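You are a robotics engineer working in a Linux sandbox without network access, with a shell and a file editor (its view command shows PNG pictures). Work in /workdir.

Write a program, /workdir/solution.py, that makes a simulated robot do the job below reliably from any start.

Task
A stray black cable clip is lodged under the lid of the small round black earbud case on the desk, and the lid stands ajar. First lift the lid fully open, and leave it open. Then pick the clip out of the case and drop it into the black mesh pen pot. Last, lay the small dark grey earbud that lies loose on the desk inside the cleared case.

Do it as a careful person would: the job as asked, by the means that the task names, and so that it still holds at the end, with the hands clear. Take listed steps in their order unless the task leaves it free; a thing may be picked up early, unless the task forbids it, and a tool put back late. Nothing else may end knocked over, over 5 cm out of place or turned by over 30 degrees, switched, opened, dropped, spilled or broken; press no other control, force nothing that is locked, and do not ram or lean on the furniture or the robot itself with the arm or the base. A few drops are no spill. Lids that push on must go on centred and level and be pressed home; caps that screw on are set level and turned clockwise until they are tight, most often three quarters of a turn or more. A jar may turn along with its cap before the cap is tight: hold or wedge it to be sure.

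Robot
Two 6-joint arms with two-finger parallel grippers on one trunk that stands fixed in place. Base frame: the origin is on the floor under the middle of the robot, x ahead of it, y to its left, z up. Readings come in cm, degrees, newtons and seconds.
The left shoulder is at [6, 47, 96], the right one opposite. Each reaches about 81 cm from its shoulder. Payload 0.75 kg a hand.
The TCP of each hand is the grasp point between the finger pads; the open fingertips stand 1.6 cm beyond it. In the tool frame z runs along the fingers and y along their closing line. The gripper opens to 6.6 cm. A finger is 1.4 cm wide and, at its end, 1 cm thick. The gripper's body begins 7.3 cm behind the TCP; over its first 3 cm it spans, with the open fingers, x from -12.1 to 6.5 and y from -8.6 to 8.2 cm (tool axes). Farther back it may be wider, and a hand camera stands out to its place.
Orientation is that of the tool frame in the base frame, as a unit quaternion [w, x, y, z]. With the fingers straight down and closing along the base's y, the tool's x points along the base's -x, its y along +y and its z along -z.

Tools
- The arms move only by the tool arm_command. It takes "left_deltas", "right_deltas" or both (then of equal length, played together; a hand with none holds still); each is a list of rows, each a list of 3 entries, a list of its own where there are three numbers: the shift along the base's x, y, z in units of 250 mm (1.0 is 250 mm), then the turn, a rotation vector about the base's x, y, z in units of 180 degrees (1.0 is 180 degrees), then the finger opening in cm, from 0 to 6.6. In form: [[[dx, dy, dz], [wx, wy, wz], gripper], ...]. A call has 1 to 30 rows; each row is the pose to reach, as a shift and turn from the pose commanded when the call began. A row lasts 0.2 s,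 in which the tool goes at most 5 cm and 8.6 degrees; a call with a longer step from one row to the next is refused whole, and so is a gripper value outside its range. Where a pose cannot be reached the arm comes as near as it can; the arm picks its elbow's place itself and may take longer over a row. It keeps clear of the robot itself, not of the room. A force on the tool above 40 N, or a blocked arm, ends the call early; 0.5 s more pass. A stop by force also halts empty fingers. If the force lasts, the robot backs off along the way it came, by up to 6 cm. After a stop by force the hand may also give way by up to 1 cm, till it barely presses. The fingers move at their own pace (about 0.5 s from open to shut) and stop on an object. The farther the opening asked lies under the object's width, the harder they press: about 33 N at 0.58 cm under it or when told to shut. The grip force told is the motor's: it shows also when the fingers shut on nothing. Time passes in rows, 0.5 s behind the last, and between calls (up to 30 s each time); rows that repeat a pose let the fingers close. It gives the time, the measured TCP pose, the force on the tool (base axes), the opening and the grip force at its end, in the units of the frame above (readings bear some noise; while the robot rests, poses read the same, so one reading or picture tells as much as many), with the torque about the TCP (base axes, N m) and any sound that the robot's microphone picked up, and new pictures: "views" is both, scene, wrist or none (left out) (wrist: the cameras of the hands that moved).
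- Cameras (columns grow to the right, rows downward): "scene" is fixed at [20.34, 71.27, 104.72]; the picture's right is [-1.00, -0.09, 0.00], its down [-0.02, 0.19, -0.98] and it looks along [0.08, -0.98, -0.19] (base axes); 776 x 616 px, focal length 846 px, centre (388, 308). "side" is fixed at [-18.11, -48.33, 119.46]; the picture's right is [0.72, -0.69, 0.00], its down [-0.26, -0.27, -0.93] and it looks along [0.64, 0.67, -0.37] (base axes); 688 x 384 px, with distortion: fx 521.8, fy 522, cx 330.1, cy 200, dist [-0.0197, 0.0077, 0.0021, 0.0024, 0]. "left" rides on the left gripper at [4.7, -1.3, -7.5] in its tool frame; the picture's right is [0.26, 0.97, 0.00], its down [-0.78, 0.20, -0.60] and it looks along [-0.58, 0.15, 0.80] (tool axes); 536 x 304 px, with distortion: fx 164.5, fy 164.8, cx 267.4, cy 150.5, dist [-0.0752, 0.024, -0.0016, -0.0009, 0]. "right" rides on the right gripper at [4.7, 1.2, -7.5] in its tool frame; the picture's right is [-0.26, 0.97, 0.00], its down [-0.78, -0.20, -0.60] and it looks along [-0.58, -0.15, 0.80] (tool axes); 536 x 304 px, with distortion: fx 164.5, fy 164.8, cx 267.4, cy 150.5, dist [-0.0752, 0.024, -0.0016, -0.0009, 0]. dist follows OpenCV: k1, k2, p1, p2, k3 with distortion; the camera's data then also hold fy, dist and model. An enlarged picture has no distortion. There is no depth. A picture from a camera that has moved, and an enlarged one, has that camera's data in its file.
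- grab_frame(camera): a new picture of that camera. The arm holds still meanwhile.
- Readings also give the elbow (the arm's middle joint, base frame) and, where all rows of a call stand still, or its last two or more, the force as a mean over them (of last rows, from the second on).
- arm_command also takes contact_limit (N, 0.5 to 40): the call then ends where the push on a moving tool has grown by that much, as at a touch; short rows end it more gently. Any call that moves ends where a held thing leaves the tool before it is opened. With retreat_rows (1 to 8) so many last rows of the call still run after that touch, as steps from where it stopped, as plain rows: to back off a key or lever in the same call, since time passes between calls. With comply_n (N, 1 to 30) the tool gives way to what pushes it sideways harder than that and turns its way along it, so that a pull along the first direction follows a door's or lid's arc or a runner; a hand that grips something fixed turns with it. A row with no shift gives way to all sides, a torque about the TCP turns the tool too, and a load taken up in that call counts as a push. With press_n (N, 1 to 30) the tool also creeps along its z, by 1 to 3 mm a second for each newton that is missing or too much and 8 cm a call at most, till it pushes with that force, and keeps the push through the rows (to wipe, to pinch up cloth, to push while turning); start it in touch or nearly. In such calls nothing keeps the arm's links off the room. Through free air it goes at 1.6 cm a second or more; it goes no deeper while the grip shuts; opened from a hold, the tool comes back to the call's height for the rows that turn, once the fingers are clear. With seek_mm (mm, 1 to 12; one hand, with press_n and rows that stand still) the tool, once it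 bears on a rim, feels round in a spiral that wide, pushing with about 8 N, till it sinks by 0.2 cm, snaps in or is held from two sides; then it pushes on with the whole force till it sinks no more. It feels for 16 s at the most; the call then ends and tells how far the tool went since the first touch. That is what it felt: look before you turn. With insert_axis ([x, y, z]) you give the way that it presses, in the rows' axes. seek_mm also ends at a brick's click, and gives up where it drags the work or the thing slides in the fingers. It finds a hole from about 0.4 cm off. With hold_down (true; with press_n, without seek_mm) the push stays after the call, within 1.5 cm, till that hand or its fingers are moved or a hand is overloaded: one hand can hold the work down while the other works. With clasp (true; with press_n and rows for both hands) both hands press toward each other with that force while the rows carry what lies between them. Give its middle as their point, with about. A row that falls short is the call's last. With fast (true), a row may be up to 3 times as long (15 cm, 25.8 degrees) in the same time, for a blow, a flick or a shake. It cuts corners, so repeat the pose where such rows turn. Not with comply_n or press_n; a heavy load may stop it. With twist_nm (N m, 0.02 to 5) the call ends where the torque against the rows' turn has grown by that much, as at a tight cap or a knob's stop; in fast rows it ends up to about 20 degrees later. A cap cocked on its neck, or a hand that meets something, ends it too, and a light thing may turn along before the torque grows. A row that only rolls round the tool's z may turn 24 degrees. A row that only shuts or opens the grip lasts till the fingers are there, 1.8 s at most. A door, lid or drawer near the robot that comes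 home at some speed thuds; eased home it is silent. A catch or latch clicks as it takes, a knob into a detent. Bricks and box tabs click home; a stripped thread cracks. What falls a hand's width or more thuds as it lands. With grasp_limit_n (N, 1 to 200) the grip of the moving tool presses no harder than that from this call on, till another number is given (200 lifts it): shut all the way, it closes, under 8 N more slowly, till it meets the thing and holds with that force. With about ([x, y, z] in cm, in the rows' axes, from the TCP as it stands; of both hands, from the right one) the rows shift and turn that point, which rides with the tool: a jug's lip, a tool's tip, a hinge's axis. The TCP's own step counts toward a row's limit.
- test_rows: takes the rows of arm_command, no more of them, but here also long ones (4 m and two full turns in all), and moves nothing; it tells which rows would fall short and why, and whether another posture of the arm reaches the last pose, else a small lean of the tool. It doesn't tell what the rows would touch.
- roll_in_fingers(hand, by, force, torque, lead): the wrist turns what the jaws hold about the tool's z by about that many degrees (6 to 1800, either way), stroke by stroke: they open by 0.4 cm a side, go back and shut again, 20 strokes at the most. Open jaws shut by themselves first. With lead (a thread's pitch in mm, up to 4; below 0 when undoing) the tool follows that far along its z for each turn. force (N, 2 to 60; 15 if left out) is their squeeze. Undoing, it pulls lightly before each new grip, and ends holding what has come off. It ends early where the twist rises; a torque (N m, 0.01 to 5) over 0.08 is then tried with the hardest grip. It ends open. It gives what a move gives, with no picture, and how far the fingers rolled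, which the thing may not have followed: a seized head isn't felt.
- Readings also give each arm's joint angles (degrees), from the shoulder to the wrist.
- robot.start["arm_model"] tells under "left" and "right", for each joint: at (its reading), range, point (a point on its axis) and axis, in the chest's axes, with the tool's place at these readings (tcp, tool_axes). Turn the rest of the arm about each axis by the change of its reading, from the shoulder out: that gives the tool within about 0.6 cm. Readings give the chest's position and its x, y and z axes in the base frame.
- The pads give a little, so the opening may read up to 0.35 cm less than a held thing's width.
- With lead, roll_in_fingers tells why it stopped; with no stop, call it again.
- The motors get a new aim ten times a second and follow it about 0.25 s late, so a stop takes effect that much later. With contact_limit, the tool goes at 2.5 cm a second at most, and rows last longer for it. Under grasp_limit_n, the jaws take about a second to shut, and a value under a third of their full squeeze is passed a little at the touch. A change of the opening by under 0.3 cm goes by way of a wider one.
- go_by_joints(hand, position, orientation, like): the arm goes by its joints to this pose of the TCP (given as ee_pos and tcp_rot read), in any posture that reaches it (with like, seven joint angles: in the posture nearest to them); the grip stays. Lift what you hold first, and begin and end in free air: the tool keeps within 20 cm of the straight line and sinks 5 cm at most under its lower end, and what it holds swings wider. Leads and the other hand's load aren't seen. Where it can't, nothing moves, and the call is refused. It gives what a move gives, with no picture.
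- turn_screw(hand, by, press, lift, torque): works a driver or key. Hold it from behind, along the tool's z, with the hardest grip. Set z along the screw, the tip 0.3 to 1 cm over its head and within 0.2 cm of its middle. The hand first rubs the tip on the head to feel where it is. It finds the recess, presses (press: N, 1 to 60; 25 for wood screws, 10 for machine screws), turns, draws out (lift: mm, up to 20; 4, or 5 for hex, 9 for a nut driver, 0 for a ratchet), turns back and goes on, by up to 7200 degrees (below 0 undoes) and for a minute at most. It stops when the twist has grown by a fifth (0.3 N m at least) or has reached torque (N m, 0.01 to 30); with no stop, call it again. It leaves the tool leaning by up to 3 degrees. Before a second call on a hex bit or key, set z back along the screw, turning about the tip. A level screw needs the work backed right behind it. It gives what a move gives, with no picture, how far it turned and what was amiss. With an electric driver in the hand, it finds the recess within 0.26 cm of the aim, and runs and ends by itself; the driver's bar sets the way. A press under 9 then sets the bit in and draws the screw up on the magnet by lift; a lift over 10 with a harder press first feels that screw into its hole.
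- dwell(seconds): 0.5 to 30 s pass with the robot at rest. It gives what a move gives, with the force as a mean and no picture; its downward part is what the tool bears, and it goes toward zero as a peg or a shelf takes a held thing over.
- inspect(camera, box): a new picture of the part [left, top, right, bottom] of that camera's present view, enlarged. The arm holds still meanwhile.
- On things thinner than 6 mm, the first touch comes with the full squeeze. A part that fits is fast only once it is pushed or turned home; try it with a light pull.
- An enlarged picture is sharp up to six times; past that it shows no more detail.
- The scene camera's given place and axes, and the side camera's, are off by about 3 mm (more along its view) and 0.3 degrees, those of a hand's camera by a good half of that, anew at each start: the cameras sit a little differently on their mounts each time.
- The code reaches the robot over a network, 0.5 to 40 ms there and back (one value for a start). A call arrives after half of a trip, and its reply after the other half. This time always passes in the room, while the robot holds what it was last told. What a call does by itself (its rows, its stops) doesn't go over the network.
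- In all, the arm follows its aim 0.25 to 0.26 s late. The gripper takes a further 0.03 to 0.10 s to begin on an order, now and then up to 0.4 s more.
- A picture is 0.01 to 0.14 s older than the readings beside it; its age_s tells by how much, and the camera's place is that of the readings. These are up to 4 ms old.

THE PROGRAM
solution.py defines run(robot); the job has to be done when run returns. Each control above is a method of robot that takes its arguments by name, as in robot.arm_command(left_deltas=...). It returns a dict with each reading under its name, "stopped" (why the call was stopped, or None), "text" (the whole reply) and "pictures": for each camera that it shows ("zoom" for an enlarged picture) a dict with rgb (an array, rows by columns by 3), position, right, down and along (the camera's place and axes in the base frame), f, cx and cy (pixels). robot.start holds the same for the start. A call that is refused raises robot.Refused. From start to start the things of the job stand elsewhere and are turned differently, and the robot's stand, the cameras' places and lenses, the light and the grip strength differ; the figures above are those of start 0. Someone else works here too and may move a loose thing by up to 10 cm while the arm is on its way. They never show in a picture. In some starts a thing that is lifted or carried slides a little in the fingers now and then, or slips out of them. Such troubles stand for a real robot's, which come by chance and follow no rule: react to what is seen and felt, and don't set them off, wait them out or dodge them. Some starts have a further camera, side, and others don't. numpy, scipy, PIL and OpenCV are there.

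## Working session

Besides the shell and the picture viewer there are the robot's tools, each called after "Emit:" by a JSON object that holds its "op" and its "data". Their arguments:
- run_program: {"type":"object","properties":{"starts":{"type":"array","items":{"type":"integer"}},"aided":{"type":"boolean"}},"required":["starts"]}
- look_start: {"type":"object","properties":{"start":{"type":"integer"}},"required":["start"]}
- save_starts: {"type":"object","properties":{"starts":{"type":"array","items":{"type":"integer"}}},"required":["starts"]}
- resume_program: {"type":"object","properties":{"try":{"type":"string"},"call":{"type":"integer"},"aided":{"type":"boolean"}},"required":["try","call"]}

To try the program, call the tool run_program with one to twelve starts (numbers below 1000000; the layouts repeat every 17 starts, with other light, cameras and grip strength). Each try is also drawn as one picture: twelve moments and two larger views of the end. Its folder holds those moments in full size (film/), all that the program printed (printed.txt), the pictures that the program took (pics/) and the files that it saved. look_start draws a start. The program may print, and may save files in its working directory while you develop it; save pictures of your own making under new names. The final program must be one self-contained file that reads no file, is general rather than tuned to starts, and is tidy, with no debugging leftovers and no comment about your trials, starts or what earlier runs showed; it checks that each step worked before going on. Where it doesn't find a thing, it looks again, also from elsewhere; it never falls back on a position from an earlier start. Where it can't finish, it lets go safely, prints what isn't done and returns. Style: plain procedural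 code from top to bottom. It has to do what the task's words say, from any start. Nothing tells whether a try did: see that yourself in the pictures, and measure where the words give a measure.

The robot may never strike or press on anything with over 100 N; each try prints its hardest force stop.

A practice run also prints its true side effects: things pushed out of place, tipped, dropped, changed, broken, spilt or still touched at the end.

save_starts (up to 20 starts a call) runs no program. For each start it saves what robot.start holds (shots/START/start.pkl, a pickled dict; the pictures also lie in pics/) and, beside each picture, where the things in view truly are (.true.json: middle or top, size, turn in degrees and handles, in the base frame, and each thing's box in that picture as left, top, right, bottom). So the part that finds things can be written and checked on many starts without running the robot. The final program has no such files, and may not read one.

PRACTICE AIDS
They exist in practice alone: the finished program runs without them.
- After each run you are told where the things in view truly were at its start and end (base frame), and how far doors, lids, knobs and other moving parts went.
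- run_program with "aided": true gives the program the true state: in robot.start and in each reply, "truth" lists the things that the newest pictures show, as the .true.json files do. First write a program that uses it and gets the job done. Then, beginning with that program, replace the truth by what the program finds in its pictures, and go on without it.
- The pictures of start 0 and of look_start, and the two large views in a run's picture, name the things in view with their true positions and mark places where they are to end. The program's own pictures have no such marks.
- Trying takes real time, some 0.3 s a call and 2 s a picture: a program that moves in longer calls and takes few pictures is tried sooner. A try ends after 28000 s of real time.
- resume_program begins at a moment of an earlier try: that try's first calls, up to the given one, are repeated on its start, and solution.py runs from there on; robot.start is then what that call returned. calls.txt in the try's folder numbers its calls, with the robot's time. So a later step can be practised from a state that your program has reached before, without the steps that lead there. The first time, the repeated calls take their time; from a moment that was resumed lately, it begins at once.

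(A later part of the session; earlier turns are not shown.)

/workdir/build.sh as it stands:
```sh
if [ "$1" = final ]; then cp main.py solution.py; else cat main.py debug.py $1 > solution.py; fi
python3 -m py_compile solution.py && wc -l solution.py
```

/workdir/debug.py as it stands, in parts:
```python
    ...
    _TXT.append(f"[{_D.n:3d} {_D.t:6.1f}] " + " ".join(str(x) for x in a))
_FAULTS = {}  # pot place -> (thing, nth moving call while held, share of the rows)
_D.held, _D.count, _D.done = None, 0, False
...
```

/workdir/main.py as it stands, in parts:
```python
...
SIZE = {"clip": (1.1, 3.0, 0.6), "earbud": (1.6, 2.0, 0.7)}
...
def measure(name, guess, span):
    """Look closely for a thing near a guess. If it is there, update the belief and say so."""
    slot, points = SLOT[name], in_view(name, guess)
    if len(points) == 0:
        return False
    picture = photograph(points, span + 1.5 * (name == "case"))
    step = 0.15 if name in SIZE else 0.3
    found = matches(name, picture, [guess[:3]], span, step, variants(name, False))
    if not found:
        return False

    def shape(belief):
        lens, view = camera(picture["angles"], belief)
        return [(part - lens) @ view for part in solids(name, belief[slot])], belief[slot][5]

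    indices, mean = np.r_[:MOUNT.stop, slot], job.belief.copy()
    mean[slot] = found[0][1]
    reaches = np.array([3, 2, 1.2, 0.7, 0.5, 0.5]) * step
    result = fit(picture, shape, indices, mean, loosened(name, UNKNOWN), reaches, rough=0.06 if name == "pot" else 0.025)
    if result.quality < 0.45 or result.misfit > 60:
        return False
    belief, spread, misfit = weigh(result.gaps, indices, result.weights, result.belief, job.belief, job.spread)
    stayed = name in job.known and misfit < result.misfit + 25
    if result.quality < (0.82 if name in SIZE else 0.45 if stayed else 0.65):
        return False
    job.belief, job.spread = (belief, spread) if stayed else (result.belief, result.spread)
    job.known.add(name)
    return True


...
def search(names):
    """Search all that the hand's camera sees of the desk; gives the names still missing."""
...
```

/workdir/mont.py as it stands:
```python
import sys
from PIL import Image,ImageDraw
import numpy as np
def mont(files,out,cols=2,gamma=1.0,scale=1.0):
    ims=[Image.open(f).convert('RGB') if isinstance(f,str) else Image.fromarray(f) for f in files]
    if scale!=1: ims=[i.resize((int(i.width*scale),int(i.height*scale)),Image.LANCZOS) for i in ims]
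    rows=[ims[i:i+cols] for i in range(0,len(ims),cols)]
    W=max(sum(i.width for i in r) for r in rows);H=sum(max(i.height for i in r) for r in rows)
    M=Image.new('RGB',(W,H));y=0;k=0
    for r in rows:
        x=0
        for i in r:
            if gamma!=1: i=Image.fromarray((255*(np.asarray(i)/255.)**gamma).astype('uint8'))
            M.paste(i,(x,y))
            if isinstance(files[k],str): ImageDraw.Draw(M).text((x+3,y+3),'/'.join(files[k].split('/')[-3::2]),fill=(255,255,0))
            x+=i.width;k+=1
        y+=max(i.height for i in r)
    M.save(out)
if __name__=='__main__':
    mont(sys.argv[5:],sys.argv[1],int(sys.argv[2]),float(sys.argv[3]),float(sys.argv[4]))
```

```bash
cd /workdir; cat explore.py; for r in 016_start20 016_start26; do echo $r; grep "desk front\|PLACE\|measure earbud\|measure clip" runs/$r/log.txt | cut -c1-150; done
```

```text
def _explore(robot):
    job.robot, job.front = robot, 25
    take_arm("left"); park("right"); survey()
    for from_above, (x, y) in product((False, True), SEARCH_PLACES):
        place = np.array([x, y, DESK])
        ok = look_down(place + 27 * UP) if from_above else look_at(place, 25, lowest=14)
        _say("PLACE", from_above, x, y, ok)
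        if not ok: continue
        picture = photograph()
        centres = block((job.front + 2, job.front + SHELF_SETBACK - 2), (-26, 42), (DESK, DESK), gap=6)[::2]
        for name in ("earbud", "clip"):
            found = matches(name, picture, centres, 3, 0.3, variants(name, True))
            guesses = []
            for score, thing in found:
                taken = guesses + [where(o) for o in ("case", "pot", "earbud")]
                if score > 0.05 and all(np.linalg.norm(thing[:2] - o[:2]) > 2 for o in taken): guesses.append(thing)
            for g in guesses[:3]:
                keep = job.belief.copy(), job.spread.copy(), set(job.known)
                measure(name, g, 1.2)
                job.belief, job.spread, job.known = keep
_run = _explore
016_start20
[  7    5.4] measure earbud OK score 0.65 q 1.00 misfit 1/9707 [56.57  8.91 75.3  87.03  0.   -0.  ] err [-0.13 -0.79] yaw -93.0 off [ 0.03  0.11 -0.0
[ 14   15.8] measure earbud OK score 0.41 q 1.00 misfit 0/1 [56.67  9.2  75.3  87.6   0.   -0.  ] err [-0.03 -0.5 ] yaw -93.0 off [-0.04  0.03 -0.09  
[ 21   23.8] measure earbud OK score 0.65 q 1.00 misfit 2/3 [56.67  9.31 75.3  87.88  0.   -0.  ] err [-0.03 -0.39] yaw -93.0 off [-0.07  0.14 -0.29 -
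[ 29   29.6] measure earbud OK score 0.65 q 1.00 misfit 1/1 [56.79  9.27 75.3  87.59  0.   -0.  ] err [ 0.09 -0.43] yaw -93.0 off [-0.15 -0.25 -0.12  
[ 38   38.7] measure earbud OK score 0.65 q 1.00 misfit 0/3 [56.77  9.19 75.29 87.09  0.   -0.  ] err [ 0.07 -0.51] yaw -93.0 off [-0.05  0.09 -0.57 -
[ 45   43.7] measure earbud OK score 0.65 q 1.00 misfit 0/1 [56.77  9.19 75.29 86.99  0.   -0.  ] err [ 0.07 -0.51] yaw -93.0 off [-0.03  0.11 -0.21 -
[ 51   50.8] desk front 29.75
[ 55   54.7] PLACE False 40 10 True
[ 57   54.7] measure earbud no score 0.14 q 0.43 misfit 6/6 at [ 45.5  -19.33]
[ 58   54.7] measure earbud no score 0.08 q 0.23 misfit 12/12 at [60.67 20.05]
[ 59   54.7] measure earbud no score 0.08 q 0.42 misfit 4/4 at [66.54 10.43]
[ 60   54.7] measure clip no score 0.38 q 0.73 misfit 8/1373 at [ 44.77 -20.19]
[ 61   54.7] measure clip no score 0.35 q 0.73 misfit 7/1402 at [ 45.5  -17.33]
[ 62   54.7] measure clip no score 0.22 q 0.25 misfit 3/3 at [66.25 10.67]
[ 66   61.3] PLACE False 52 8 True
[ 68   61.3] measure earbud no score 0.38 q 0.40 misfit 13/13 at [66.82 32.24]
[ 69   61.3] measure earbud no score 0.15 q 0.23 misfit 2/2 at [66.25 10.67]
[ 70   61.3] measure earbud no score 0.05 q 0.30 misfit 2/2 at [64.82 28.  ]
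[ 71   61.3] measure clip OK score 0.15 q 0.85 misfit 7/1910 [64.82 27.68 75.3  46.3  47.79  0.  ] err [19.82 17.78] yaw -90.0 off [-0.03  0.26 -0.12 
[ 72   61.3] measure clip no score 0.12 q 0.33 misfit 3/3 at [65.96 10.95]
[ 73   61.3] measure clip no score 0.48 q 0.73 misfit 6/18708 at [66.25 33.33]
[ 77   69.4] PLACE False 32 4 True
[ 79   69.4] measure earbud no score 0.05 q 0.47 misfit 9/1465 at [67.39  8.71]
[ 80   69.4] measure earbud no score -0.07 q 0.43 misfit 3/3 at [60.67  3.62]
[ 81   69.4] measure earbud no score 0.07 q 0.27 misfit 2/2 at [64.54 14.38]
[ 82   69.4] measure clip no score 0.16 q 0.35 misfit 3/3 at [67.68  8.43]
[ 83   69.4] measure clip no score 0.11 q 0.00 misfit -1/-1 at [63.68 16.1 ]
[ 84   69.4] measure clip no score 0.04 q 0.80 misfit 1/4829 at [60.95  4.76]
[ 88   77.0] PLACE False 42 -12 True
[ 90   77.0] measure earbud no score 0.54 q 0.77 misfit 10/3118 at [66.82 32.52]
[ 91   77.0] measure earbud no score 0.19 q 0.37 misfit 6/6 at [ 49.5  -16.52]
[ 92   77.0] measure earbud no score 0.20 q 0.55 misfit 6/2610 at [65.11 28.  ]
[ 93   77.0] measure clip no score 0.19 q 0.43 misfit 3/3 at [65.39 14.38]
[ 94   77.0] measure clip no score 0.42 q 0.67 misfit 6/2601 at [ 50.64 -13.38]
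[ 95   77.0] measure clip no score 0.49 q 0.68 misfit 5/33613 at [66.82 32.52]
[100   90.1] PLACE False 44 28 True
[102   90.1] measure earbud no score 0.15 q 0.55 misfit 10/3185 at [66.82 31.95]
[103   90.1] measure earbud no score -0.01 q 0.25 misfit 2/2 at [64.54 28.  ]
[104   90.1] measure earbud no score -0.04 q 0.33 misfit 8/8 at [60.1  20.33]
[105   90.1] measure clip no score 0.10 q 0.38 misfit 3/3 at [65.96 10.67]
[106   90.1] measure clip no score 0.16 q 0.82 misfit 4/778 at [64.54 28.81]
[107   90.1] measure clip no score 0.10 q 0.52 misfit 8/1494 at [60.67 20.33]
[111   98.1] PLACE False 54 20 True
[113   98.1] measure earbud no score 0.16 q 0.42 misfit 10/10 at [66.54 32.52]
[114   98.1] measure earbud no score 0.07 q 0.18 misfit 1/1 at [65.96  9.86]
[115   98.1] measure earbud no score 0.09 q 0.37 misfit 4/4 at [48.36 19.76]
[116   98.1] measure clip no score 0.17 q 0.38 misfit 7/7 at [66.54 10.14]
[117   98.1] measure clip OK score 0.50 q 0.83 misfit 4/30457 [66.63 32.58 75.3  42.21  9.34 -0.  ] err [21.63 22.68] yaw -90.0 off [-0.03  0.17 -0.17
[118   98.1] measure clip OK score 0.11 q 0.83 misfit 3/528 [65.21 27.67 75.3  49.11 69.24 -0.  ] err [20.21 17.77] yaw -90.0 off [-0.04  0.1  -0.23 -
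[122  107.2] PLACE False 31 24 True
[124  107.2] measure earbud no score 0.02 q 0.20 misfit 15/15 at [60.1  20.62]
[125  107.2] measure earbud no score 0.06 q 0.38 misfit 5/5 at [66.82  8.71]
[126  107.2] measure earbud no score -0.03 q 0.35 misfit 5/5 at [64.25 28.52]
[127  107.2] measure clip no score 0.18 q 0.47 misfit 4/2622 at [66.82  8.71]
[128  107.2] measure clip no score 0.09 q 0.78 misfit 3/2457 at [59.81  5.05]
[129  107.2] measure clip no score -0.21 q 0.50 misfit 3/771 at [63.96  1.9 ]
[133  118.0] PLACE False 54 -8 True
[135  118.0] measure earbud no score 0.14 q 0.43 misfit 17/17 at [62.25 28.81]
[136  118.0] measure earbud no score 0.14 q 0.48 misfit 4/865 at [65.11 28.  ]
[137  118.0] measure earbud no score 0.06 q 0.22 misfit 2/2 at [65.39 14.95]
[138  118.0] measure clip no score 0.40 q 0.70 misfit 7/2841 at [ 47.79 -18.48]
[139  118.0] measure clip no score 0.41 q 0.52 misfit 7/3258 at [ 49.5  -13.38]
[140  118.0] measure clip no score 0.28 q 0.42 misfit 1/1 at [62.82 28.52]
[144  128.3] PLACE True 40 10 True
[146  128.3] measure earbud no score 0.29 q 0.43 misfit 12/12 at [66.54 32.24]
[147  128.3] measure earbud no score 0.16 q 0.53 misfit 2/34 at [67.11  9.57]
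[148  128.3] measure earbud no score 0.14 q 0.27 misfit 3/3 at [61.81 28.52]
[149  128.3] measure clip no score 0.14 q 0.37 misfit 2/2 at [64.82 27.67]
[150  128.3] measure clip no score 0.47 q 0.70 misfit 5/70588 at [65.96 33.33]
[151  128.3] measure clip no score 0.16 q 0.80 misfit 3/4370 at [65.96 10.43]
[156  140.3] PLACE True 52 8 True
[158  140.3] measure earbud no score 0.14 q 0.00 misfit -1/-1 at [ 28.75 -22.48]
[159  140.3] measure earbud no score -0.09 q 0.25 misfit 2/2 at [ 36.05 -16.24]
[160  140.3] measure earbud no score 0.07 q 0.38 misfit 4/4 at [ 61.81 -22.48]
[161  140.3] measure clip no score 0.19 q 0.55 misfit 9/2086 at [ 36.05 -17.67]
[162  140.3] measure clip no score 0.33 q 0.00 misfit -1/-1 at [ 29.04 -22.76]
[163  140.3] measure clip no score 0.26 q 0.28 misfit 4/4 at [ 29.89 -11.43]
[168  151.2] PLACE True 32 4 True
[170  151.2] measure earbud no score 0.45 q 0.77 misfit 11/2047 at [66.25 31.95]
[171  151.2] measure earbud no score 0.07 q 0.53 misfit 7/1249 at [64.25 28.  ]
[172  151.2] measure earbud no score 0.10 q 0.30 misfit 19/19 at [60.38 20.33]
[173  151.2] measure clip no score 0.42 q 0.70 misfit 7/76229 at [ 45.92 -16.81]
[174  151.2] measure clip no score 0.18 q 0.60 misfit 3/119987 at [64.82 27.95]
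[175  151.2] measure clip no score 0.32 q 0.67 misfit 6/5551 at [ 44.49 -19.9 ]
[180  164.8] PLACE True 42 -12 True
[182  164.8] measure earbud no score 0.04 q 0.32 misfit 2/2 at [ 29.32 -13.67]
[182  164.8] measure earbud out of view
[182  164.8] measure earbud out of view
[183  164.8] measure clip no score 0.17 q 0.58 misfit 8/1254 at [39.48 -4.05]
[184  164.8] measure clip no score 0.08 q 0.46 misfit 1/183 at [45.5   0.48]
[185  164.8] measure clip no score 0.09 q 0.41 misfit 1/1 at [40.2  -0.38]
[190  178.7] PLACE True 44 28 True
[192  178.7] measure earbud no score 0.08 q 0.50 misfit 7/8762 at [66.54 32.52]
[193  178.7] measure earbud no score 0.09 q 0.38 misfit 4/4 at [48.36 20.05]
[193  178.7] measure earbud out of view
[194  178.7] measure clip no score 0.37 q 0.67 misfit 6/29974 at [66.54 32.24]
[195  178.7] measure clip no score 0.16 q 0.77 misfit 5/1172 at [65.11 27.71]
[196  178.7] measure clip no score 0.23 q 0.50 misfit 6/646 at [45.5  12.38]
[201  190.1] PLACE True 54 20 True
[203  190.1] measure earbud no score 0.02 q 0.40 misfit 4/4 at [67.11  9.86]
[204  190.1] measure earbud no score 0.02 q 0.00 misfit -1/-1 at [34.62  0.76]
[205  190.1] measure earbud no score 0.06 q 0.78 misfit 10/39737 at [62.54 30.24]
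[206  190.1] measure clip no score -0.13 q 0.00 misfit -1/15 at [60.67  6.71]
[207  190.1] measure clip no score 0.11 q 0.30 misfit 0/0 at [62.67 30.81]
[208  190.1] measure clip no score 0.05 q 0.67 misfit 4/305636 at [66.54  8.71]
[213  201.9] PLACE True 31 24 True
[215  201.9] measure earbud no score 0.19 q 0.52 misfit 11/2256 at [66.54 32.24]
[216  201.9] measure earbud no score 0.02 q 0.47 misfit 15/1208 at [60.38 20.05]
[217  201.9] measure earbud no score 0.03 q 0.25 misfit 2/2 at [64.82 13.24]
[218  201.9] measure clip no score 0.39 q 0.63 misfit 5/27600 at [65.96 32.24]
[219  201.9] measure clip no score 0.21 q 0.75 misfit 7/2487 at [60.67 20.33]
[220  201.9] measure clip no score 0.14 q 0.44 misfit 1/1 at [65.11 12.67]
[225  218.5] PLACE True 54 -8 True
[227  218.5] measure earbud no score 0.11 q 0.37 misfit 7/7 at [ 61.81 -22.48]
[228  218.5] measure earbud no score 0.05 q 0.00 misfit -1/-1 at [ 30.46 -20.76]
[228  218.5] measure earbud out of view
[229  218.5] measure clip no score 0.13 q 0.43 misfit 3/3 at [ 61.52 -23.  ]
[230  218.5] measure clip no score 0.06 q 0.00 misfit -1/-1 at [ 29.89 -21.62]
[231  218.5] measure clip no score 0.14 q 0.43 misfit 2/2 at [ 34.62 -16.52]
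016_start26
[  6    5.9] measure earbud OK score 0.63 q 1.00 misfit 2/315560 [ 48.74   5.1   75.3  157.91   0.     0.01] err [-1.46 -1.1 ] yaw 162.0 off [ 0.32 -0
[ 16   19.7] measure earbud OK score 0.65 q 1.00 misfit 1/3 [ 50.19   6.05  75.3  160.71   0.    -0.  ] err [-0.01 -0.15] yaw 162.0 off [ 0.32 -0.46 -
[ 24   30.7] measure earbud OK score 0.65 q 1.00 misfit 1/3 [ 50.08   5.99  75.3  160.52   0.    -0.  ] err [-0.12 -0.21] yaw 162.0 off [ 0.46 -0.14 -
[ 31   36.1] measure earbud OK score 0.65 q 1.00 misfit 1/2 [ 50.16   6.07  75.3  160.43   0.    -0.  ] err [-0.04 -0.13] yaw 162.0 off [ 0.49 -0.56 -
[ 39   45.3] measure earbud OK score 0.65 q 1.00 misfit 1/1 [ 50.15   6.05  75.3  160.59   0.    -0.  ] err [-0.05 -0.15] yaw 162.0 off [ 0.5  -0.41 -
[ 46   50.0] measure earbud OK score 0.65 q 1.00 misfit 1/2 [ 50.14   6.05  75.3  160.51   0.    -0.  ] err [-0.06 -0.15] yaw 162.0 off [ 0.6  -0.36 -
[ 53   59.1] desk front 25.0
[ 57   63.1] PLACE False 40 10 True
[ 59   63.1] measure earbud no score 0.16 q 0.28 misfit 2/2 at [38.31 21.19]
[ 60   63.1] measure earbud no score 0.02 q 0.32 misfit 8/8 at [55.92 40.14]
[ 61   63.1] measure earbud no score 0.10 q 0.42 misfit 4/4 at [57.06 -2.9 ]
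[ 62   63.1] measure clip no score 0.14 q 0.37 misfit 5/5 at [39.17 20.62]
[ 63   63.1] measure clip OK score 0.18 q 0.85 misfit 3/2844 [56.12 38.83 75.3  26.07 74.8   0.  ] err [16.12 15.93] yaw -90.0 off [ 0.6  -0.32 -0.63 
[ 64   63.1] measure clip no score 0.09 q 0.73 misfit 2/715 at [61.5  22.05]
[ 68   70.5] PLACE False 52 8 True
[ 70   70.5] measure earbud no score 0.03 q 0.30 misfit 2/2 at [ 57.06 -24.14]
[ 71   70.5] measure earbud no score 0.18 q 0.33 misfit 3/3 at [62.36 29.95]
[ 72   70.5] measure earbud no score 0.14 q 0.43 misfit 6/6 at [ 53.92 -20.19]
[ 73   70.5] measure clip no score 0.42 q 0.77 misfit 7/2654 at [ 57.63 -23.86]
[ 74   70.5] measure clip no score 0.28 q 0.63 misfit 7/1080 at [ 46.46 -15.38]
[ 75   70.5] measure clip no score 0.31 q 0.32 misfit 1/1 at [61.79 31.1 ]
[ 79   78.4] PLACE False 32 4 True
[ 81   78.4] measure earbud no score 0.20 q 0.60 misfit 5/419 at [ 51.92 -12.  ]
[ 82   78.4] measure earbud no score 0.14 q 0.38 misfit 13/13 at [55.63 40.71]
[ 83   78.4] measure earbud no score 0.10 q 0.42 misfit 5/5 at [57.35 -3.19]
[ 84   78.4] measure clip no score 0.40 q 0.42 misfit 1/1 at [ 24.   -21.62]
[ 85   78.4] measure clip no score 0.10 q 0.68 misfit 4/6093 at [24.   27.71]
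[ 86   78.4] measure clip no score 0.13 q 0.70 misfit 1/275 at [24.29 30.24]
[ 90   87.0] PLACE False 42 -12 True
[ 92   87.0] measure earbud no score 0.06 q 0.47 misfit 9/2345 at [ 57.35 -24.14]
[ 93   87.0] measure earbud no score 0.14 q 0.42 misfit 4/4 at [57.06 -3.19]
[ 94   87.0] measure earbud no score 0.15 q 0.45 misfit 5/726 at [ 54.2  -20.48]
[ 95   87.0] measure clip no score 0.46 q 0.80 misfit 7/2315 at [ 57.63 -24.14]
[ 96   87.0] measure clip no score 0.40 q 0.63 misfit 7/1135 at [51.76 -5.76]
[ 97   87.0] measure clip no score 0.39 q 0.72 misfit 6/2667 at [ 50.62 -15.1 ]
[102   99.7] PLACE False 44 28 True
[104   99.7] measure earbud no score 0.18 q 0.25 misfit 2/2 at [61.5  30.24]
[105   99.7] measure earbud no score -0.01 q 0.30 misfit 3/3 at [55.92 40.14]
[106   99.7] measure earbud no score 0.10 q 0.42 misfit 4/4 at [43.61 40.14]
[107   99.7] measure clip no score 0.19 q 0.32 misfit 1/1 at [61.21 30.81]
[108   99.7] measure clip no score -0.01 q 0.00 misfit -1/-1 at [57.63 30.24]
[109   99.7] measure clip OK score 0.17 q 0.83 misfit 3/4871 [56.12 39.16 75.3  24.46 17.78  0.  ] err [16.12 16.26] yaw -90.0 off [ 0.61 -0.21 -0.51 
[113  107.2] PLACE False 54 20 True
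[115  107.2] measure earbud no score 0.14 q 0.42 misfit 7/7 at [ 53.92 -19.9 ]
[116  107.2] measure earbud no score 0.02 q 0.28 misfit 5/5 at [ 57.5  -24.14]
[117  107.2] measure earbud no score -0.01 q 0.27 misfit 2/2 at [55.92 40.14]
[118  107.2] measure clip no score 0.38 q 0.72 misfit 5/3050 at [ 57.5  -24.14]
[119  107.2] measure clip no score 0.13 q 0.42 misfit 1/1 at [63.5 45. ]
[120  107.2] measure clip no score 0.22 q 0.50 misfit 4/1055 at [ 53.63 -19.33]
[124  116.4] PLACE False 31 24 True
[126  116.4] measure earbud no score 0.16 q 0.50 misfit 14/461 at [62.64 29.38]
[127  116.4] measure earbud no score 0.05 q 0.28 misfit 2/2 at [60.07 34.19]
[128  116.4] measure earbud no score 0.07 q 0.28 misfit 2/2 at [38.6  21.19]
[129  116.4] measure clip no score 0.21 q 0.37 misfit 3/3 at [62.36 30.24]
[130  116.4] measure clip no score 0.17 q 0.37 misfit 2/2 at [59.79 35.05]
[131  116.4] measure clip no score 0.14 q 0.28 misfit 4/4 at [24.  37.9]
[135  127.2] PLACE False 54 -8 True
[137  127.2] measure earbud no score 0.07 q 0.45 misfit 6/3132 at [ 57.06 -23.86]
[138  127.2] measure earbud no score 0.12 q 0.50 misfit 4/477 at [ 51.92 -14.24]
[139  127.2] measure earbud no score 0.18 q 0.47 misfit 5/270 at [52.77 -8.57]
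[140  127.2] measure clip OK score 0.35 q 0.90 misfit 13/5150 [ 53.7  -19.62  75.3   84.67 110.     0.01] err [ 13.7  -42.52] yaw -90.0 off [ 0.54  1.
[141  127.2] measure clip no score 0.35 q 0.53 misfit 8/3352 at [50.9  -5.76]
[142  127.2] measure clip no score 0.40 q 0.68 misfit 4/3899 at [ 51.92 -14.24]
[146  137.3] PLACE True 40 10 True
[148  137.3] measure earbud no score 0.11 q 0.33 misfit 4/4 at [62.36 29.95]
[149  137.3] measure earbud no score 0.11 q 0.43 misfit 2/2 at [39.17 45.  ]
[150  137.3] measure earbud no score 0.12 q 0.57 misfit 2/389 at [42.75 -6.05]
[151  137.3] measure clip no score 0.22 q 0.23 misfit 3/3 at [61.21 31.67]
[152  137.3] measure clip no score 0.23 q 0.53 misfit 3/6025 at [42.46 -5.19]
[153  137.3] measure clip no score -0.01 q 0.70 misfit 5/1062 at [60.93 22.05]
[158  149.5] PLACE True 52 8 True
[160  149.5] measure earbud no score -0.06 q 0.25 misfit 2/2 at [55.63 39.86]
[161  149.5] measure earbud no score 0.05 q 0.38 misfit 3/3 at [43.32 40.43]
[162  149.5] measure earbud no score -0.26 q 0.23 misfit 2/2 at [25.43 34.48]
[163  149.5] measure clip no score -0.04 q 0.47 misfit 1/450 at [25.71 35.62]
[164  149.5] measure clip no score 0.11 q 0.00 misfit -1/2 at [ 26.29 -15.67]
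[165  149.5] measure clip no score 0.13 q 0.63 misfit 6/8198 at [55.92 39.57]
[170  162.2] PLACE True 32 4 True
[172  162.2] measure earbud no score 0.06 q 0.56 misfit 4/1349 at [62.07 45.  ]
[173  162.2] measure earbud no score 0.03 q 0.25 misfit 2/2 at [60.07 34.48]
[174  162.2] measure earbud no score 0.16 q 0.22 misfit 3/3 at [62.36 29.67]
[175  162.2] measure clip no score 0.16 q 0.12 misfit 4/4 at [61.5 31.1]
[176  162.2] measure clip no score 0.25 q 0.60 misfit 3/52879 at [62.64 45.  ]
[177  162.2] measure clip no score 0.11 q 0.32 misfit 2/2 at [60.64 33.33]
[182  175.9] PLACE True 42 -12 True
[184  175.9] measure earbud no score 0.14 q 0.62 misfit 2/275598 at [24.57 -9.71]
[185  175.9] measure earbud no score 0.07 q 0.41 misfit 1/1 at [43.61 -6.  ]
[185  175.9] measure earbud out of view
[186  175.9] measure clip no score 0.21 q 0.43 misfit 1/1 at [ 36.6 -25. ]
[187  175.9] measure clip no score 0.17 q 0.73 misfit 2/211 at [34.15 -9.14]
[188  175.9] measure clip no score 0.22 q 0.43 misfit 1/1 at [ 32.73 -27.57]
[194  196.2] PLACE True 44 28 True
[196  196.2] measure earbud no score -0.03 q 0.30 misfit 2/2 at [55.92 39.57]
[197  196.2] measure earbud no score 0.06 q 0.25 misfit 1/1 at [61.5  29.38]
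[198  196.2] measure earbud no score 0.09 q 0.33 misfit 3/3 at [43.61 40.14]
[199  196.2] measure clip no score 0.12 q 0.37 misfit 1/1 at [63.5 45. ]
[200  196.2] measure clip no score -0.14 q 0.00 misfit -1/-1 at [61.5  22.33]
[201  196.2] measure clip no score 0.13 q 0.80 misfit 2/2114 at [58.93 31.38]
[206  214.0] PLACE True 54 20 True
[208  214.0] measure earbud no score 0.21 q 0.33 misfit 4/4 at [24.86 38.48]
[209  214.0] measure earbud no score 0.13 q 0.43 misfit 4/4 at [43.04 40.43]
[210  214.0] measure earbud no score -0.16 q 0.20 misfit 2/2 at [62.07 29.95]
[211  214.0] measure clip no score 0.22 q 0.45 misfit 3/406 at [24.29 39.  ]
[212  214.0] measure clip no score -0.00 q 0.35 misfit 3/3 at [61.5  29.38]
[213  214.0] measure clip no score 0.15 q 0.45 misfit 3/401 at [42.46 40.71]
[218  228.8] PLACE True 31 24 True
[220  228.8] measure earbud no score 0.15 q 0.63 misfit 15/318 at [62.64 29.67]
[221  228.8] measure earbud no score 0.01 q 0.38 misfit 8/8 at [55.63 40.43]
[222  228.8] measure earbud no score 0.01 q 0.25 misfit 1/1 at [60.64 33.33]
[223  228.8] measure clip no score -0.07 q 0.00 misfit -1/-1 at [57.5  30.24]
[224  228.8] measure clip no score 0.17 q 0.30 misfit 2/2 at [60.93 33.33]
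[225  228.8] measure clip no score -0.11 q 0.00 misfit -1/-1 at [59.79 22.33]
[225  228.8] PLACE True 54 -8 False
```

```bash
cd /workdir; cat > /tmp/x.py <<'E'
import re,glob,numpy as np
rows=[]
for f in sorted(glob.glob('runs/01[1-5]_*/log.txt')):
    for l in open(f):
        m=re.search(r'measure earbud OK score (\S+) q (\S+) misfit (\d+)/(\d+)',l)
        if m:
            s,q,a,b=map(float,m.groups())
            rows.append((q,s,b>a+25,f.split('/')[1],l[:5]))
rows.sort()
print(len(rows))
for r in rows[:25]: print(r)
print('new:',[ (r[0],r[1]) for r in rows if r[2]][:20])
E
python3 < /tmp/x.py
```

```text
209
(0.53, 0.17, False, '015_start106', '[ 55 ')
(0.62, 0.33, True, '013_start7', '[ 13 ')
(0.67, 0.23, False, '015_start110', '[ 22 ')
(0.67, 0.37, False, '015_start109', '[ 23 ')
(0.7, 0.16, True, '015_start110', '[ 37 ')
(0.7, 0.36, True, '015_start109', '[ 16 ')
(0.72, 0.06, True, '015_start110', '[  7 ')
(0.72, 0.38, False, '013_start7', '[ 28 ')
(0.75, 0.36, False, '015_start109', '[ 47 ')
(0.75, 0.39, False, '015_start110', '[ 29 ')
(0.8, 0.22, False, '015_start110', '[ 14 ')
(0.82, 0.62, True, '013_start7', '[ 42 ')
(0.88, -0.09, False, '014_start12', '[ 24 ')
(0.97, 0.32, False, '013_start7', '[ 33 ')
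(0.97, 0.65, False, '014_start16', '[ 25 ')
(0.97, 0.65, False, '014_start6', '[ 24 ')
(0.98, 0.57, False, '015_start104', '[ 41 ')
(0.98, 0.61, False, '014_start15', '[ 80 ')
(0.98, 0.64, False, '013_start7', '[ 40 ')
(0.98, 0.65, False, '015_start106', '[ 99 ')
(1.0, 0.06, False, '012_start3', '[ 78 ')
(1.0, 0.37, False, '013_start14', '[ 56 ')
(1.0, 0.37, False, '015_start109', '[ 55 ')
(1.0, 0.37, True, '015_start106', '[ 88 ')
(1.0, 0.4, False, '014_start4', '[ 36 ')
new: [(0.62, 0.33), (0.7, 0.16), (0.7, 0.36), (0.72, 0.06), (0.82, 0.62), (1.0, 0.37), (1.0, 0.55), (1.0, 0.6), (1.0, 0.61), (1.0, 0.62), (1.0, 0.63), (1.0, 0.63), (1.0, 0.63), (1.0, 0.64), (1.0, 0.64), (1.0, 0.64), (1.0, 0.65), (1.0, 0.65), (1.0, 0.65), (1.0, 0.65)]
```

```bash
cd /workdir; grep -n "earbud" runs/013_start7/log.txt | head -14 | cut -c1-170; grep -n "measure earbud" runs/015_start109/log.txt | head -12 | cut -c1-170; grep -n "measure earbud" runs/015_start106/log.txt | cut -c1-170;  cat show.py; python3 show.py 015_start109,013_start7 "name=='earbud' and n<60"
```

```text
2:[  3    5.8] == find pot case earbud
3:[  3    5.8] == search ('pot', 'case', 'earbud')
6:[  7    5.8] measure earbud no score -0.06 q 0.25 misfit 2/2 at [63.86 40.43]
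7:[  8    5.8] measure earbud no score 0.04 q 0.38 misfit 5/5 at [60.71 31.67]
8:[  9    5.8] measure earbud no score 0.09 q 0.20 misfit 1/1 at [67.   21.48]
9:[ 10    5.8] measure earbud no score 0.10 q 0.33 misfit 5/5 at [45.86  1.62]
10:[ 10    5.8] -- search -> ['earbud']
12:[ 11   14.5] == search ['earbud']
13:[ 13   14.5] measure earbud OK score 0.33 q 0.62 misfit 8/124939 [ 54.38  10.77  75.3  133.72   0.     0.01] err [-0.82  0.87] yaw 133.0 off [-0.16  0.37  0.09  1.21  
19:[ 17   21.0] measure earbud OK score 0.65 q 1.00 misfit 2/4 [ 54.9    9.76  75.3  130.99   0.     0.  ] err [-0.3  -0.14] yaw 133.0 off [-0.17  0.26  0.09  1.07  0.54 
24:[ 22   26.3] measure earbud OK score 0.65 q 1.00 misfit 1/2 [ 55.38   9.85  75.3  132.38   0.     0.  ] err [ 0.18 -0.05] yaw 133.0 off [-0.14  0.04  0.31  0.66  0.39 
29:[ 28   35.1] measure earbud OK score 0.38 q 0.72 misfit 5/11 [ 55.19   9.78  75.3  134.     0.     0.  ] err [-0.01 -0.12] yaw 133.0 off [-0.31 -0.02 -0.1   0.97  0.21
35:[ 33   40.2] measure earbud OK score 0.32 q 0.97 misfit 1/2 [ 55.19   9.73  75.3  133.8    0.     0.  ] err [-0.01 -0.17] yaw 133.0 off [-0.26  0.01 -0.19  0.93  0.36 
46:[ 36   48.9] == pick earbud
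12:[  8    5.8] measure earbud no score 0.04 q 0.37 misfit 16/16 at [61.57 32.52]
13:[  9    5.8] measure earbud no score -0.02 q 0.25 misfit 2/2 at [65.29 40.71]
14:[ 10    5.8] measure earbud no score -0.16 q 0.25 misfit 2/2 at [63.   17.48]
15:[ 11    5.8] measure earbud no score -0.07 q 0.00 misfit -1/-1 at [65.57 22.  ]
21:[ 16   16.0] measure earbud OK score 0.36 q 0.70 misfit 5/8997 [ 55.1   10.57  75.3  136.87   0.    -0.  ]  off [-0.07  0.3   0.04  0.58  0.68 -0.07] sh [0.18 0.03 0.1
27:[ 23   23.1] measure earbud OK score 0.37 q 0.67 misfit 2/2 [ 55.17   9.9   75.3  134.46   0.     0.  ]  off [-0.14  0.21 -0.11  0.66  0.58 -2.01] sh [0.12 0.1  0.02]
31:[ 30   30.8] measure earbud OK score 0.65 q 1.00 misfit 2/2 [ 55.36   9.76  75.3  133.89   0.    -0.  ]  off [-0.19  0.05 -0.08  0.52  0.61 -2.6 ] sh [ 0.2   0.   -0.0
36:[ 38   36.6] measure earbud OK score 0.65 q 1.00 misfit 1/2 [ 55.44   9.82  75.3  133.5    0.     0.  ]  off [-0.26 -0.36  0.15  0.68  0.71 -2.59] sh [0.26 0.02 0.09]
41:[ 47   46.2] measure earbud OK score 0.36 q 0.75 misfit 5/6 [ 55.44   9.77  75.3  133.68   0.     0.  ]  off [-0.2  -0.1  -0.25  0.68  0.56 -2.59] sh [ 0.18 -0.05  0.0
46:[ 55   51.9] measure earbud OK score 0.37 q 1.00 misfit 1/1 [ 55.35   9.69  75.29 133.32   0.    -0.  ]  off [-0.16  0.13 -0.34  0.69  0.78 -3.06] sh [ 0.1  -0.01  0.0
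6:[  7    5.9] measure earbud no score 0.10 q 0.22 misfit 1/1 at [61.29 30.52]
7:[  8    5.9] measure earbud no score 0.19 q 0.48 misfit 8/3109 at [47. -6.]
8:[  9    5.9] measure earbud no score 0.02 q 0.23 misfit 2/2 at [55.86 41.  ]
9:[ 10    5.9] measure earbud no score 0.19 q 0.47 misfit 3/2635 at [67.   40.71]
14:[ 16   16.8] measure earbud OK score 0.65 q 1.00 misfit 0/483595 [53.17 14.06 75.3  75.55  0.    0.  ]  off [ 0.12  0.13  0.03 -1.14  0.84  0.13] sh [ 0.14 -0.3   0.12
21:[ 23   20.5] measure earbud OK score 0.65 q 1.00 misfit 1/1 [53.05 14.43 75.3  76.1   0.   -0.  ]  off [-0.05  0.08  0.33 -0.64  0.78  0.27] sh [ 0.31 -0.14 -0.05]
25:[ 30   28.6] measure earbud OK score 0.64 q 1.00 misfit 1/3 [52.96 14.27 75.3  77.35  0.   -0.  ]  off [-0.2   0.13  0.04 -0.79  0.88  0.17] sh [ 0.34 -0.07 -0.14]
30:[ 38   34.7] measure earbud OK score 0.65 q 1.00 misfit 1/2 [53.05 14.31 75.3  77.78  0.   -0.  ]  off [-0.24  0.14  0.14 -0.62  1.01  0.38] sh [ 0.32 -0.03 -0.14]
35:[ 47   44.4] measure earbud OK score 0.65 q 1.00 misfit 0/1 [53.   14.25 75.3  77.45  0.   -0.  ]  off [-0.12  0.42 -0.22 -0.52  0.89  0.09] sh [ 0.26 -0.17 -0.13]
41:[ 55   50.1] measure earbud OK score 0.17 q 0.53 misfit 0/2 [53.02 14.34 75.29 77.63  0.   -0.  ]  off [ 0.03  0.6   0.14 -0.74  0.88  0.41] sh [ 0.34 -0.2  -0.13]
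59:[ 70   75.8] measure earbud OK score 0.56 q 1.00 misfit 2/3 [53.01 14.34 75.29 77.63  0.   -0.  ]  off [-0.23  0.4  -0.11 -0.8   0.57  0.38] sh [ 0.42 -0.2  -0.1 ]
61:[ 72   78.5] measure earbud no score -0.15 q 0.00 misfit -1/-1 at [53.01 14.34]
63:[ 73   78.5] measure earbud out of view
64:[ 74   78.5] measure earbud no score 0.14 q 0.42 misfit 3/3 at [26.14 10.71]
65:[ 75   78.5] measure earbud no score 0.00 q 0.28 misfit 1/1 at [37.86 13.81]
66:[ 76   78.5] measure earbud no score 0.08 q 0.33 misfit 2/2 at [58.14 -2.05]
78:[ 87   99.3] measure earbud no score 0.14 q 0.38 misfit 4/4 at [39.   -2.05]
79:[ 88   99.3] measure earbud OK score 0.37 q 1.00 misfit 2/111629 [48.34  9.26 75.3  90.91  0.   -0.01]  off [-0.03  0.18  0.39 -0.55  0.65  0.38] sh [ 0.26 -0.1  -0.11
94:[ 99  116.6] measure earbud OK score 0.65 q 0.98 misfit 4/6 [48.33  9.24 75.3  89.21  0.   -0.01]  off [-0.5   0.15  0.3  -0.45  0.63  0.12] sh [ 0.21  0.01 -0.1 ]
96:[101  119.3] measure earbud OK score 0.64 q 1.00 misfit 3/3 [48.32  9.24 75.3  88.81  0.   -0.02]  off [-0.54  0.19  0.28 -0.33  0.66  0.05] sh [ 0.22  0.   -0.13]
123:[127  155.0] measure earbud OK score 0.65 q 1.00 misfit 1/1452 [ 48.26  22.82  75.3  164.78   0.    -0.  ]  off [-0.24  0.15  0.34 -0.16  0.38  0.02] sh [ 0.09  0.   
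202:[201  259.5] measure earbud OK score 0.65 q 1.00 misfit 1/2 [ 48.29  22.84  75.3  163.99   0.    -0.01]  off [ 0.29 -0.42  0.74 -0.31  0.6  -0.11] sh [ 0.67 -0.07 -0.
204:[203  262.0] measure earbud OK score 0.65 q 1.00 misfit 2/2 [ 48.3   22.84  75.3  163.87   0.    -0.  ]  off [ 0.23 -0.42  0.78 -0.25  0.56 -0.12] sh [ 0.66 -0.06 -0.
"""python3 show.py RUN [filter] -> /tmp/a.png with overlays"""
import sys,pickle,cv2,numpy as np
sys.path.insert(0,'/workdir')
import main as M
from mont import mont
def load(run):
    D=pickle.load(open(f'/workdir/runs/{run}/log.pkl','rb'));vars(M.job).update(D['job'])
    for e in D['log']: e['pic']['rgb']=cv2.imdecode(e['png'],1)
    return D['log']
def overlay(e,g=.6):
    p=e['pic'];im=(255*(p['rgb']/255.)**g).astype('uint8');b=e['fitted'] if e['fitted'] is not None else e['belief']
    if e['kind']=='fingers': parts=M.seen_fingers(e['opening'],(0,2.5),b)
    else:
        lens,view=M.camera(p['angles'],b);parts=[(a-lens)@view for a in M.solids(e['name'],b[M.SLOT[e['name']]])]
    for u in M.outline(p,parts,60)[2]:
        if abs(u).max()<3000: cv2.circle(im,(int(round(u[0])),int(round(u[1]))),1,(0,255,0) if e['ok'] else (255,0,0),-1)
    cv2.putText(im,f"{e['n']} {e['kind']} {e['name']} {e['quality'] or 0:.2f}",(4,16),0,.6,(255,255,0),1,cv2.LINE_AA)
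    return im
if __name__=='__main__':
    f=sys.argv[2] if len(sys.argv)>2 else 'True';ims=[]
    for run in sys.argv[1].split(','):
        ims+=[overlay(e) for e in load(run) if eval(f,dict(e))]
    print(len(ims));ims=ims[:30];c=3 if len(ims)<=12 else 4 if len(ims)<=20 else 5
    mont(ims,'/tmp/a.png',c,1,min(1,2.8/c))
22
```

View /tmp/a.png

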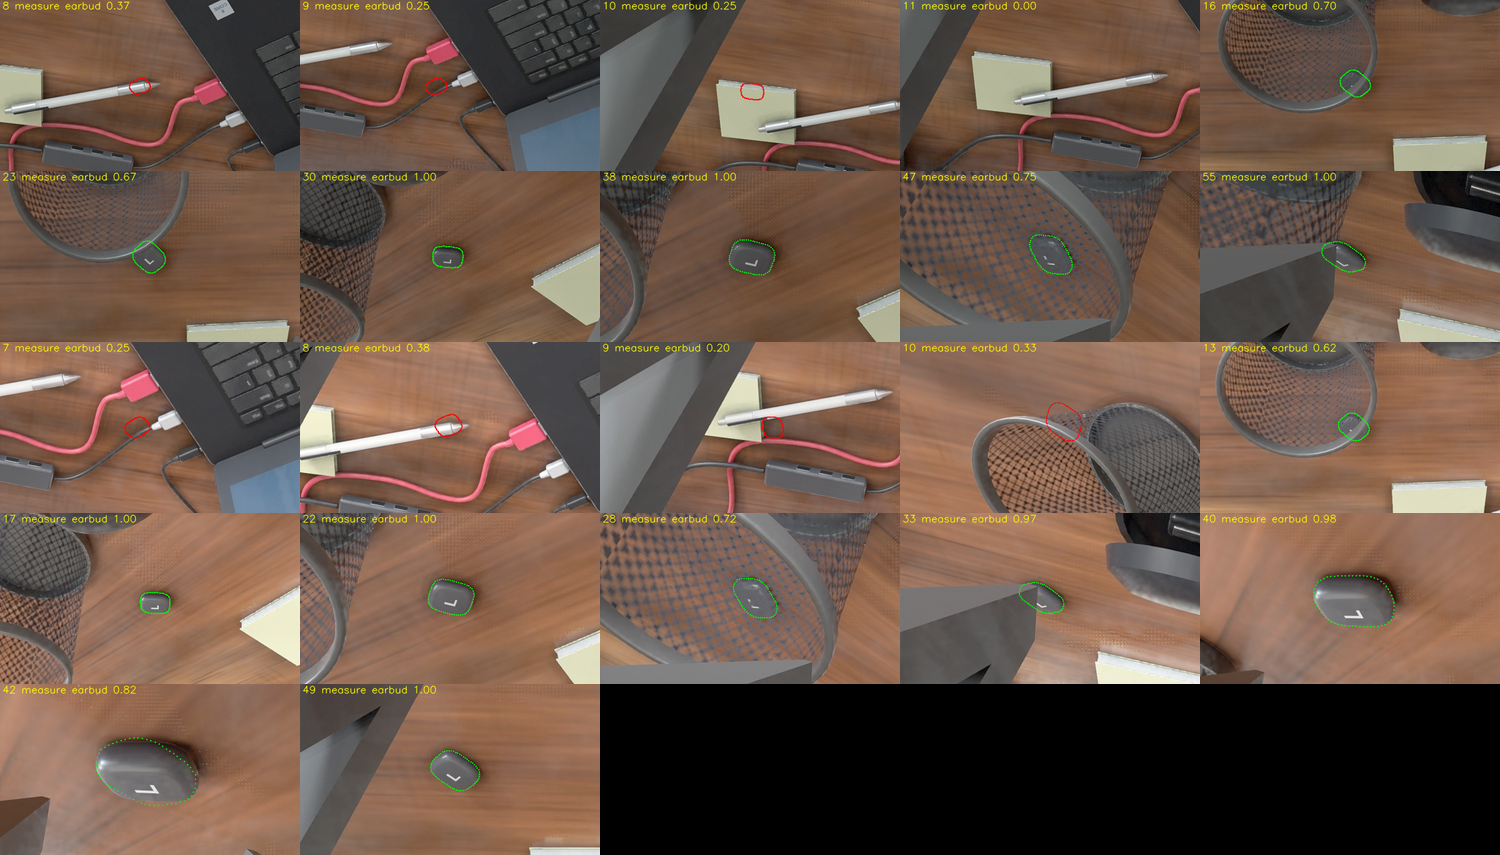

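```bash
cd /workdir; sed -n 44,75p runs/013_start7/log.txt | cut -c1-220
```

```text
[ 35   48.9] travel True to [42.14 17.85 93.03] miss [-0.07  0.02  0.16] rot 0.4 F [-13.3, 10.6, -3.9] open 6.57 stretch 46.6 q [41. 16. 91. -6. 63. 31.]
[ 36   48.9] -- bare_spot -> [48.41 24.9  75.3 ]
[ 36   48.9] == pick earbud
[ 36   48.9] choose ('cost 13.1 gap 0.18', (np.float64(3.5593815604040486), [np.float64(4.9530231329521115), 0.8377580409572782, 0.0, np.float64(3.5593815604040486)]))
[ 37   51.5] grip 3.56 -> 3.6 0.1
[ 39   61.0] travel True to [54.04 14.45 80.45] miss [0.19 0.08 0.08] rot 0.4 F [-13.4, 7.3, 6.0] open 3.6 stretch 47.4 q [  21.   42.   88.   69.   41. -105.]
[ 40   61.0] measure earbud OK score 0.64 q 0.98 misfit 2/3 [ 55.2    9.72  75.3  133.66   0.     0.  ] err [ 0.   -0.18] yaw 133.0 off [-0.33 -0.04 -0.04  1.    0.62 -2.93] sh [-0.08  0.08  0.27]
[ 41   63.4] move True to [54.67 11.92 78.1 ] miss [-0.07 -0.15 -0.03] rot 0.4 F [-14.8, 7.6, 7.2] open 3.6 stretch 49.0
[ 42   63.4] measure earbud OK score 0.62 q 0.82 misfit 8/2688 [ 55.2    9.62  75.3  247.81   0.    -0.  ] err [ 0.   -0.28] yaw 133.0 off [-0.29 -0.04 -0.16  0.99  0.61 -3.14] sh [-0.13  0.11  0.2 ]
[ 43   66.1] move True to [53.96 14.27 80.4 ] miss [-0.06  0.02 -0.61] rot 0.7 F [16.1, -5.8, -10.4] open 3.6 stretch 47.4
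[ 43   66.1] -- pick -> False
[ 43   66.1] == locate earbud
[ 44   67.9] grip 6.6 -> 6.6 0.0
[ 44   67.9] == check_case
[ 46   76.5] travel True to [43.48 17.47 86.15] miss [-0.02  0.1   0.02] rot 0.2 F [10.7, -8.3, -6.2] open 6.6 stretch 45.7 q [41. 24. 93. -6. 54. 31.]
[ 47   76.5] measure case OK score 0.72 q 0.97 misfit 4/4 [45.16 17.01 75.3  -2.64 24.8  -0.02] err [ 0.16 -0.19] yaw 0.0 lid 24.8 off [-0.32 -0.1  -0.21  1.18  0.41 -2.98] sh [-0.19  0.11  0.18]
[ 47   76.5] -- check_case -> None
[ 47   76.5] == find earbud
[ 47   76.5] == search ('earbud',)
[ 49   76.5] measure earbud OK score 0.65 q 1.00 misfit 1/192 [ 55.33   9.68  75.3  312.06   0.     0.  ] err [ 0.13 -0.22] yaw 133.0 off [-0.3  -0.1  -0.21  1.15  0.42 -2.98] sh [-0.19  0.11  0.18]
[ 49   76.5] -- search -> []
[ 49   76.5] -- find -> True
[ 49   76.5] -- locate -> True
[ 49   76.5] == barred
[ 49   76.5] choose None
[ 49   76.5] choose None
[ 49   76.5] -- barred -> False
[ 49   76.5] -- make_way -> None
[ 49   76.5] == open_lid
[ 49   76.5] == push_lid
[ 49   76.5] choose ('cost 0.2 gap 1.51', (0, -0.17453292519943295, 0.9424777960769379))
[ 50   81.8] grip 0 -> 0.0 17.9
```

```bash
cd /workdir; python3 - <<'E'
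s=open('main.py').read()
s=s.replace("""    if result.quality < (0.82 if name in SIZE else 0.45 if stayed else 0.65):
""","""    if not stayed and result.quality < (0.92 if name in SIZE else 0.65):
""")
open('main.py','w').write(s)
d=open('debug.py').read()
d=d.replace('_FAULTS = {}  #','''_FAULTS = {(45.9,7.6): ("none",0,0), (38.8,-0.4): ("none",0,0), (39.7,-10.9): ("clip",2,0.6), (30.4,-2.6): ("clip",3,0.6), (40.1,3.7): ("earbud",2,0.9), (50.6,-3.9): ("earbud",3,0.6), (35,8): ("clip",3,0.9), (32.2,1.8): ("earbud",5,0.5)}  #''')
open('debug.py','w').write(d)
E
sh build.sh
```

```text
1183 solution.py
```

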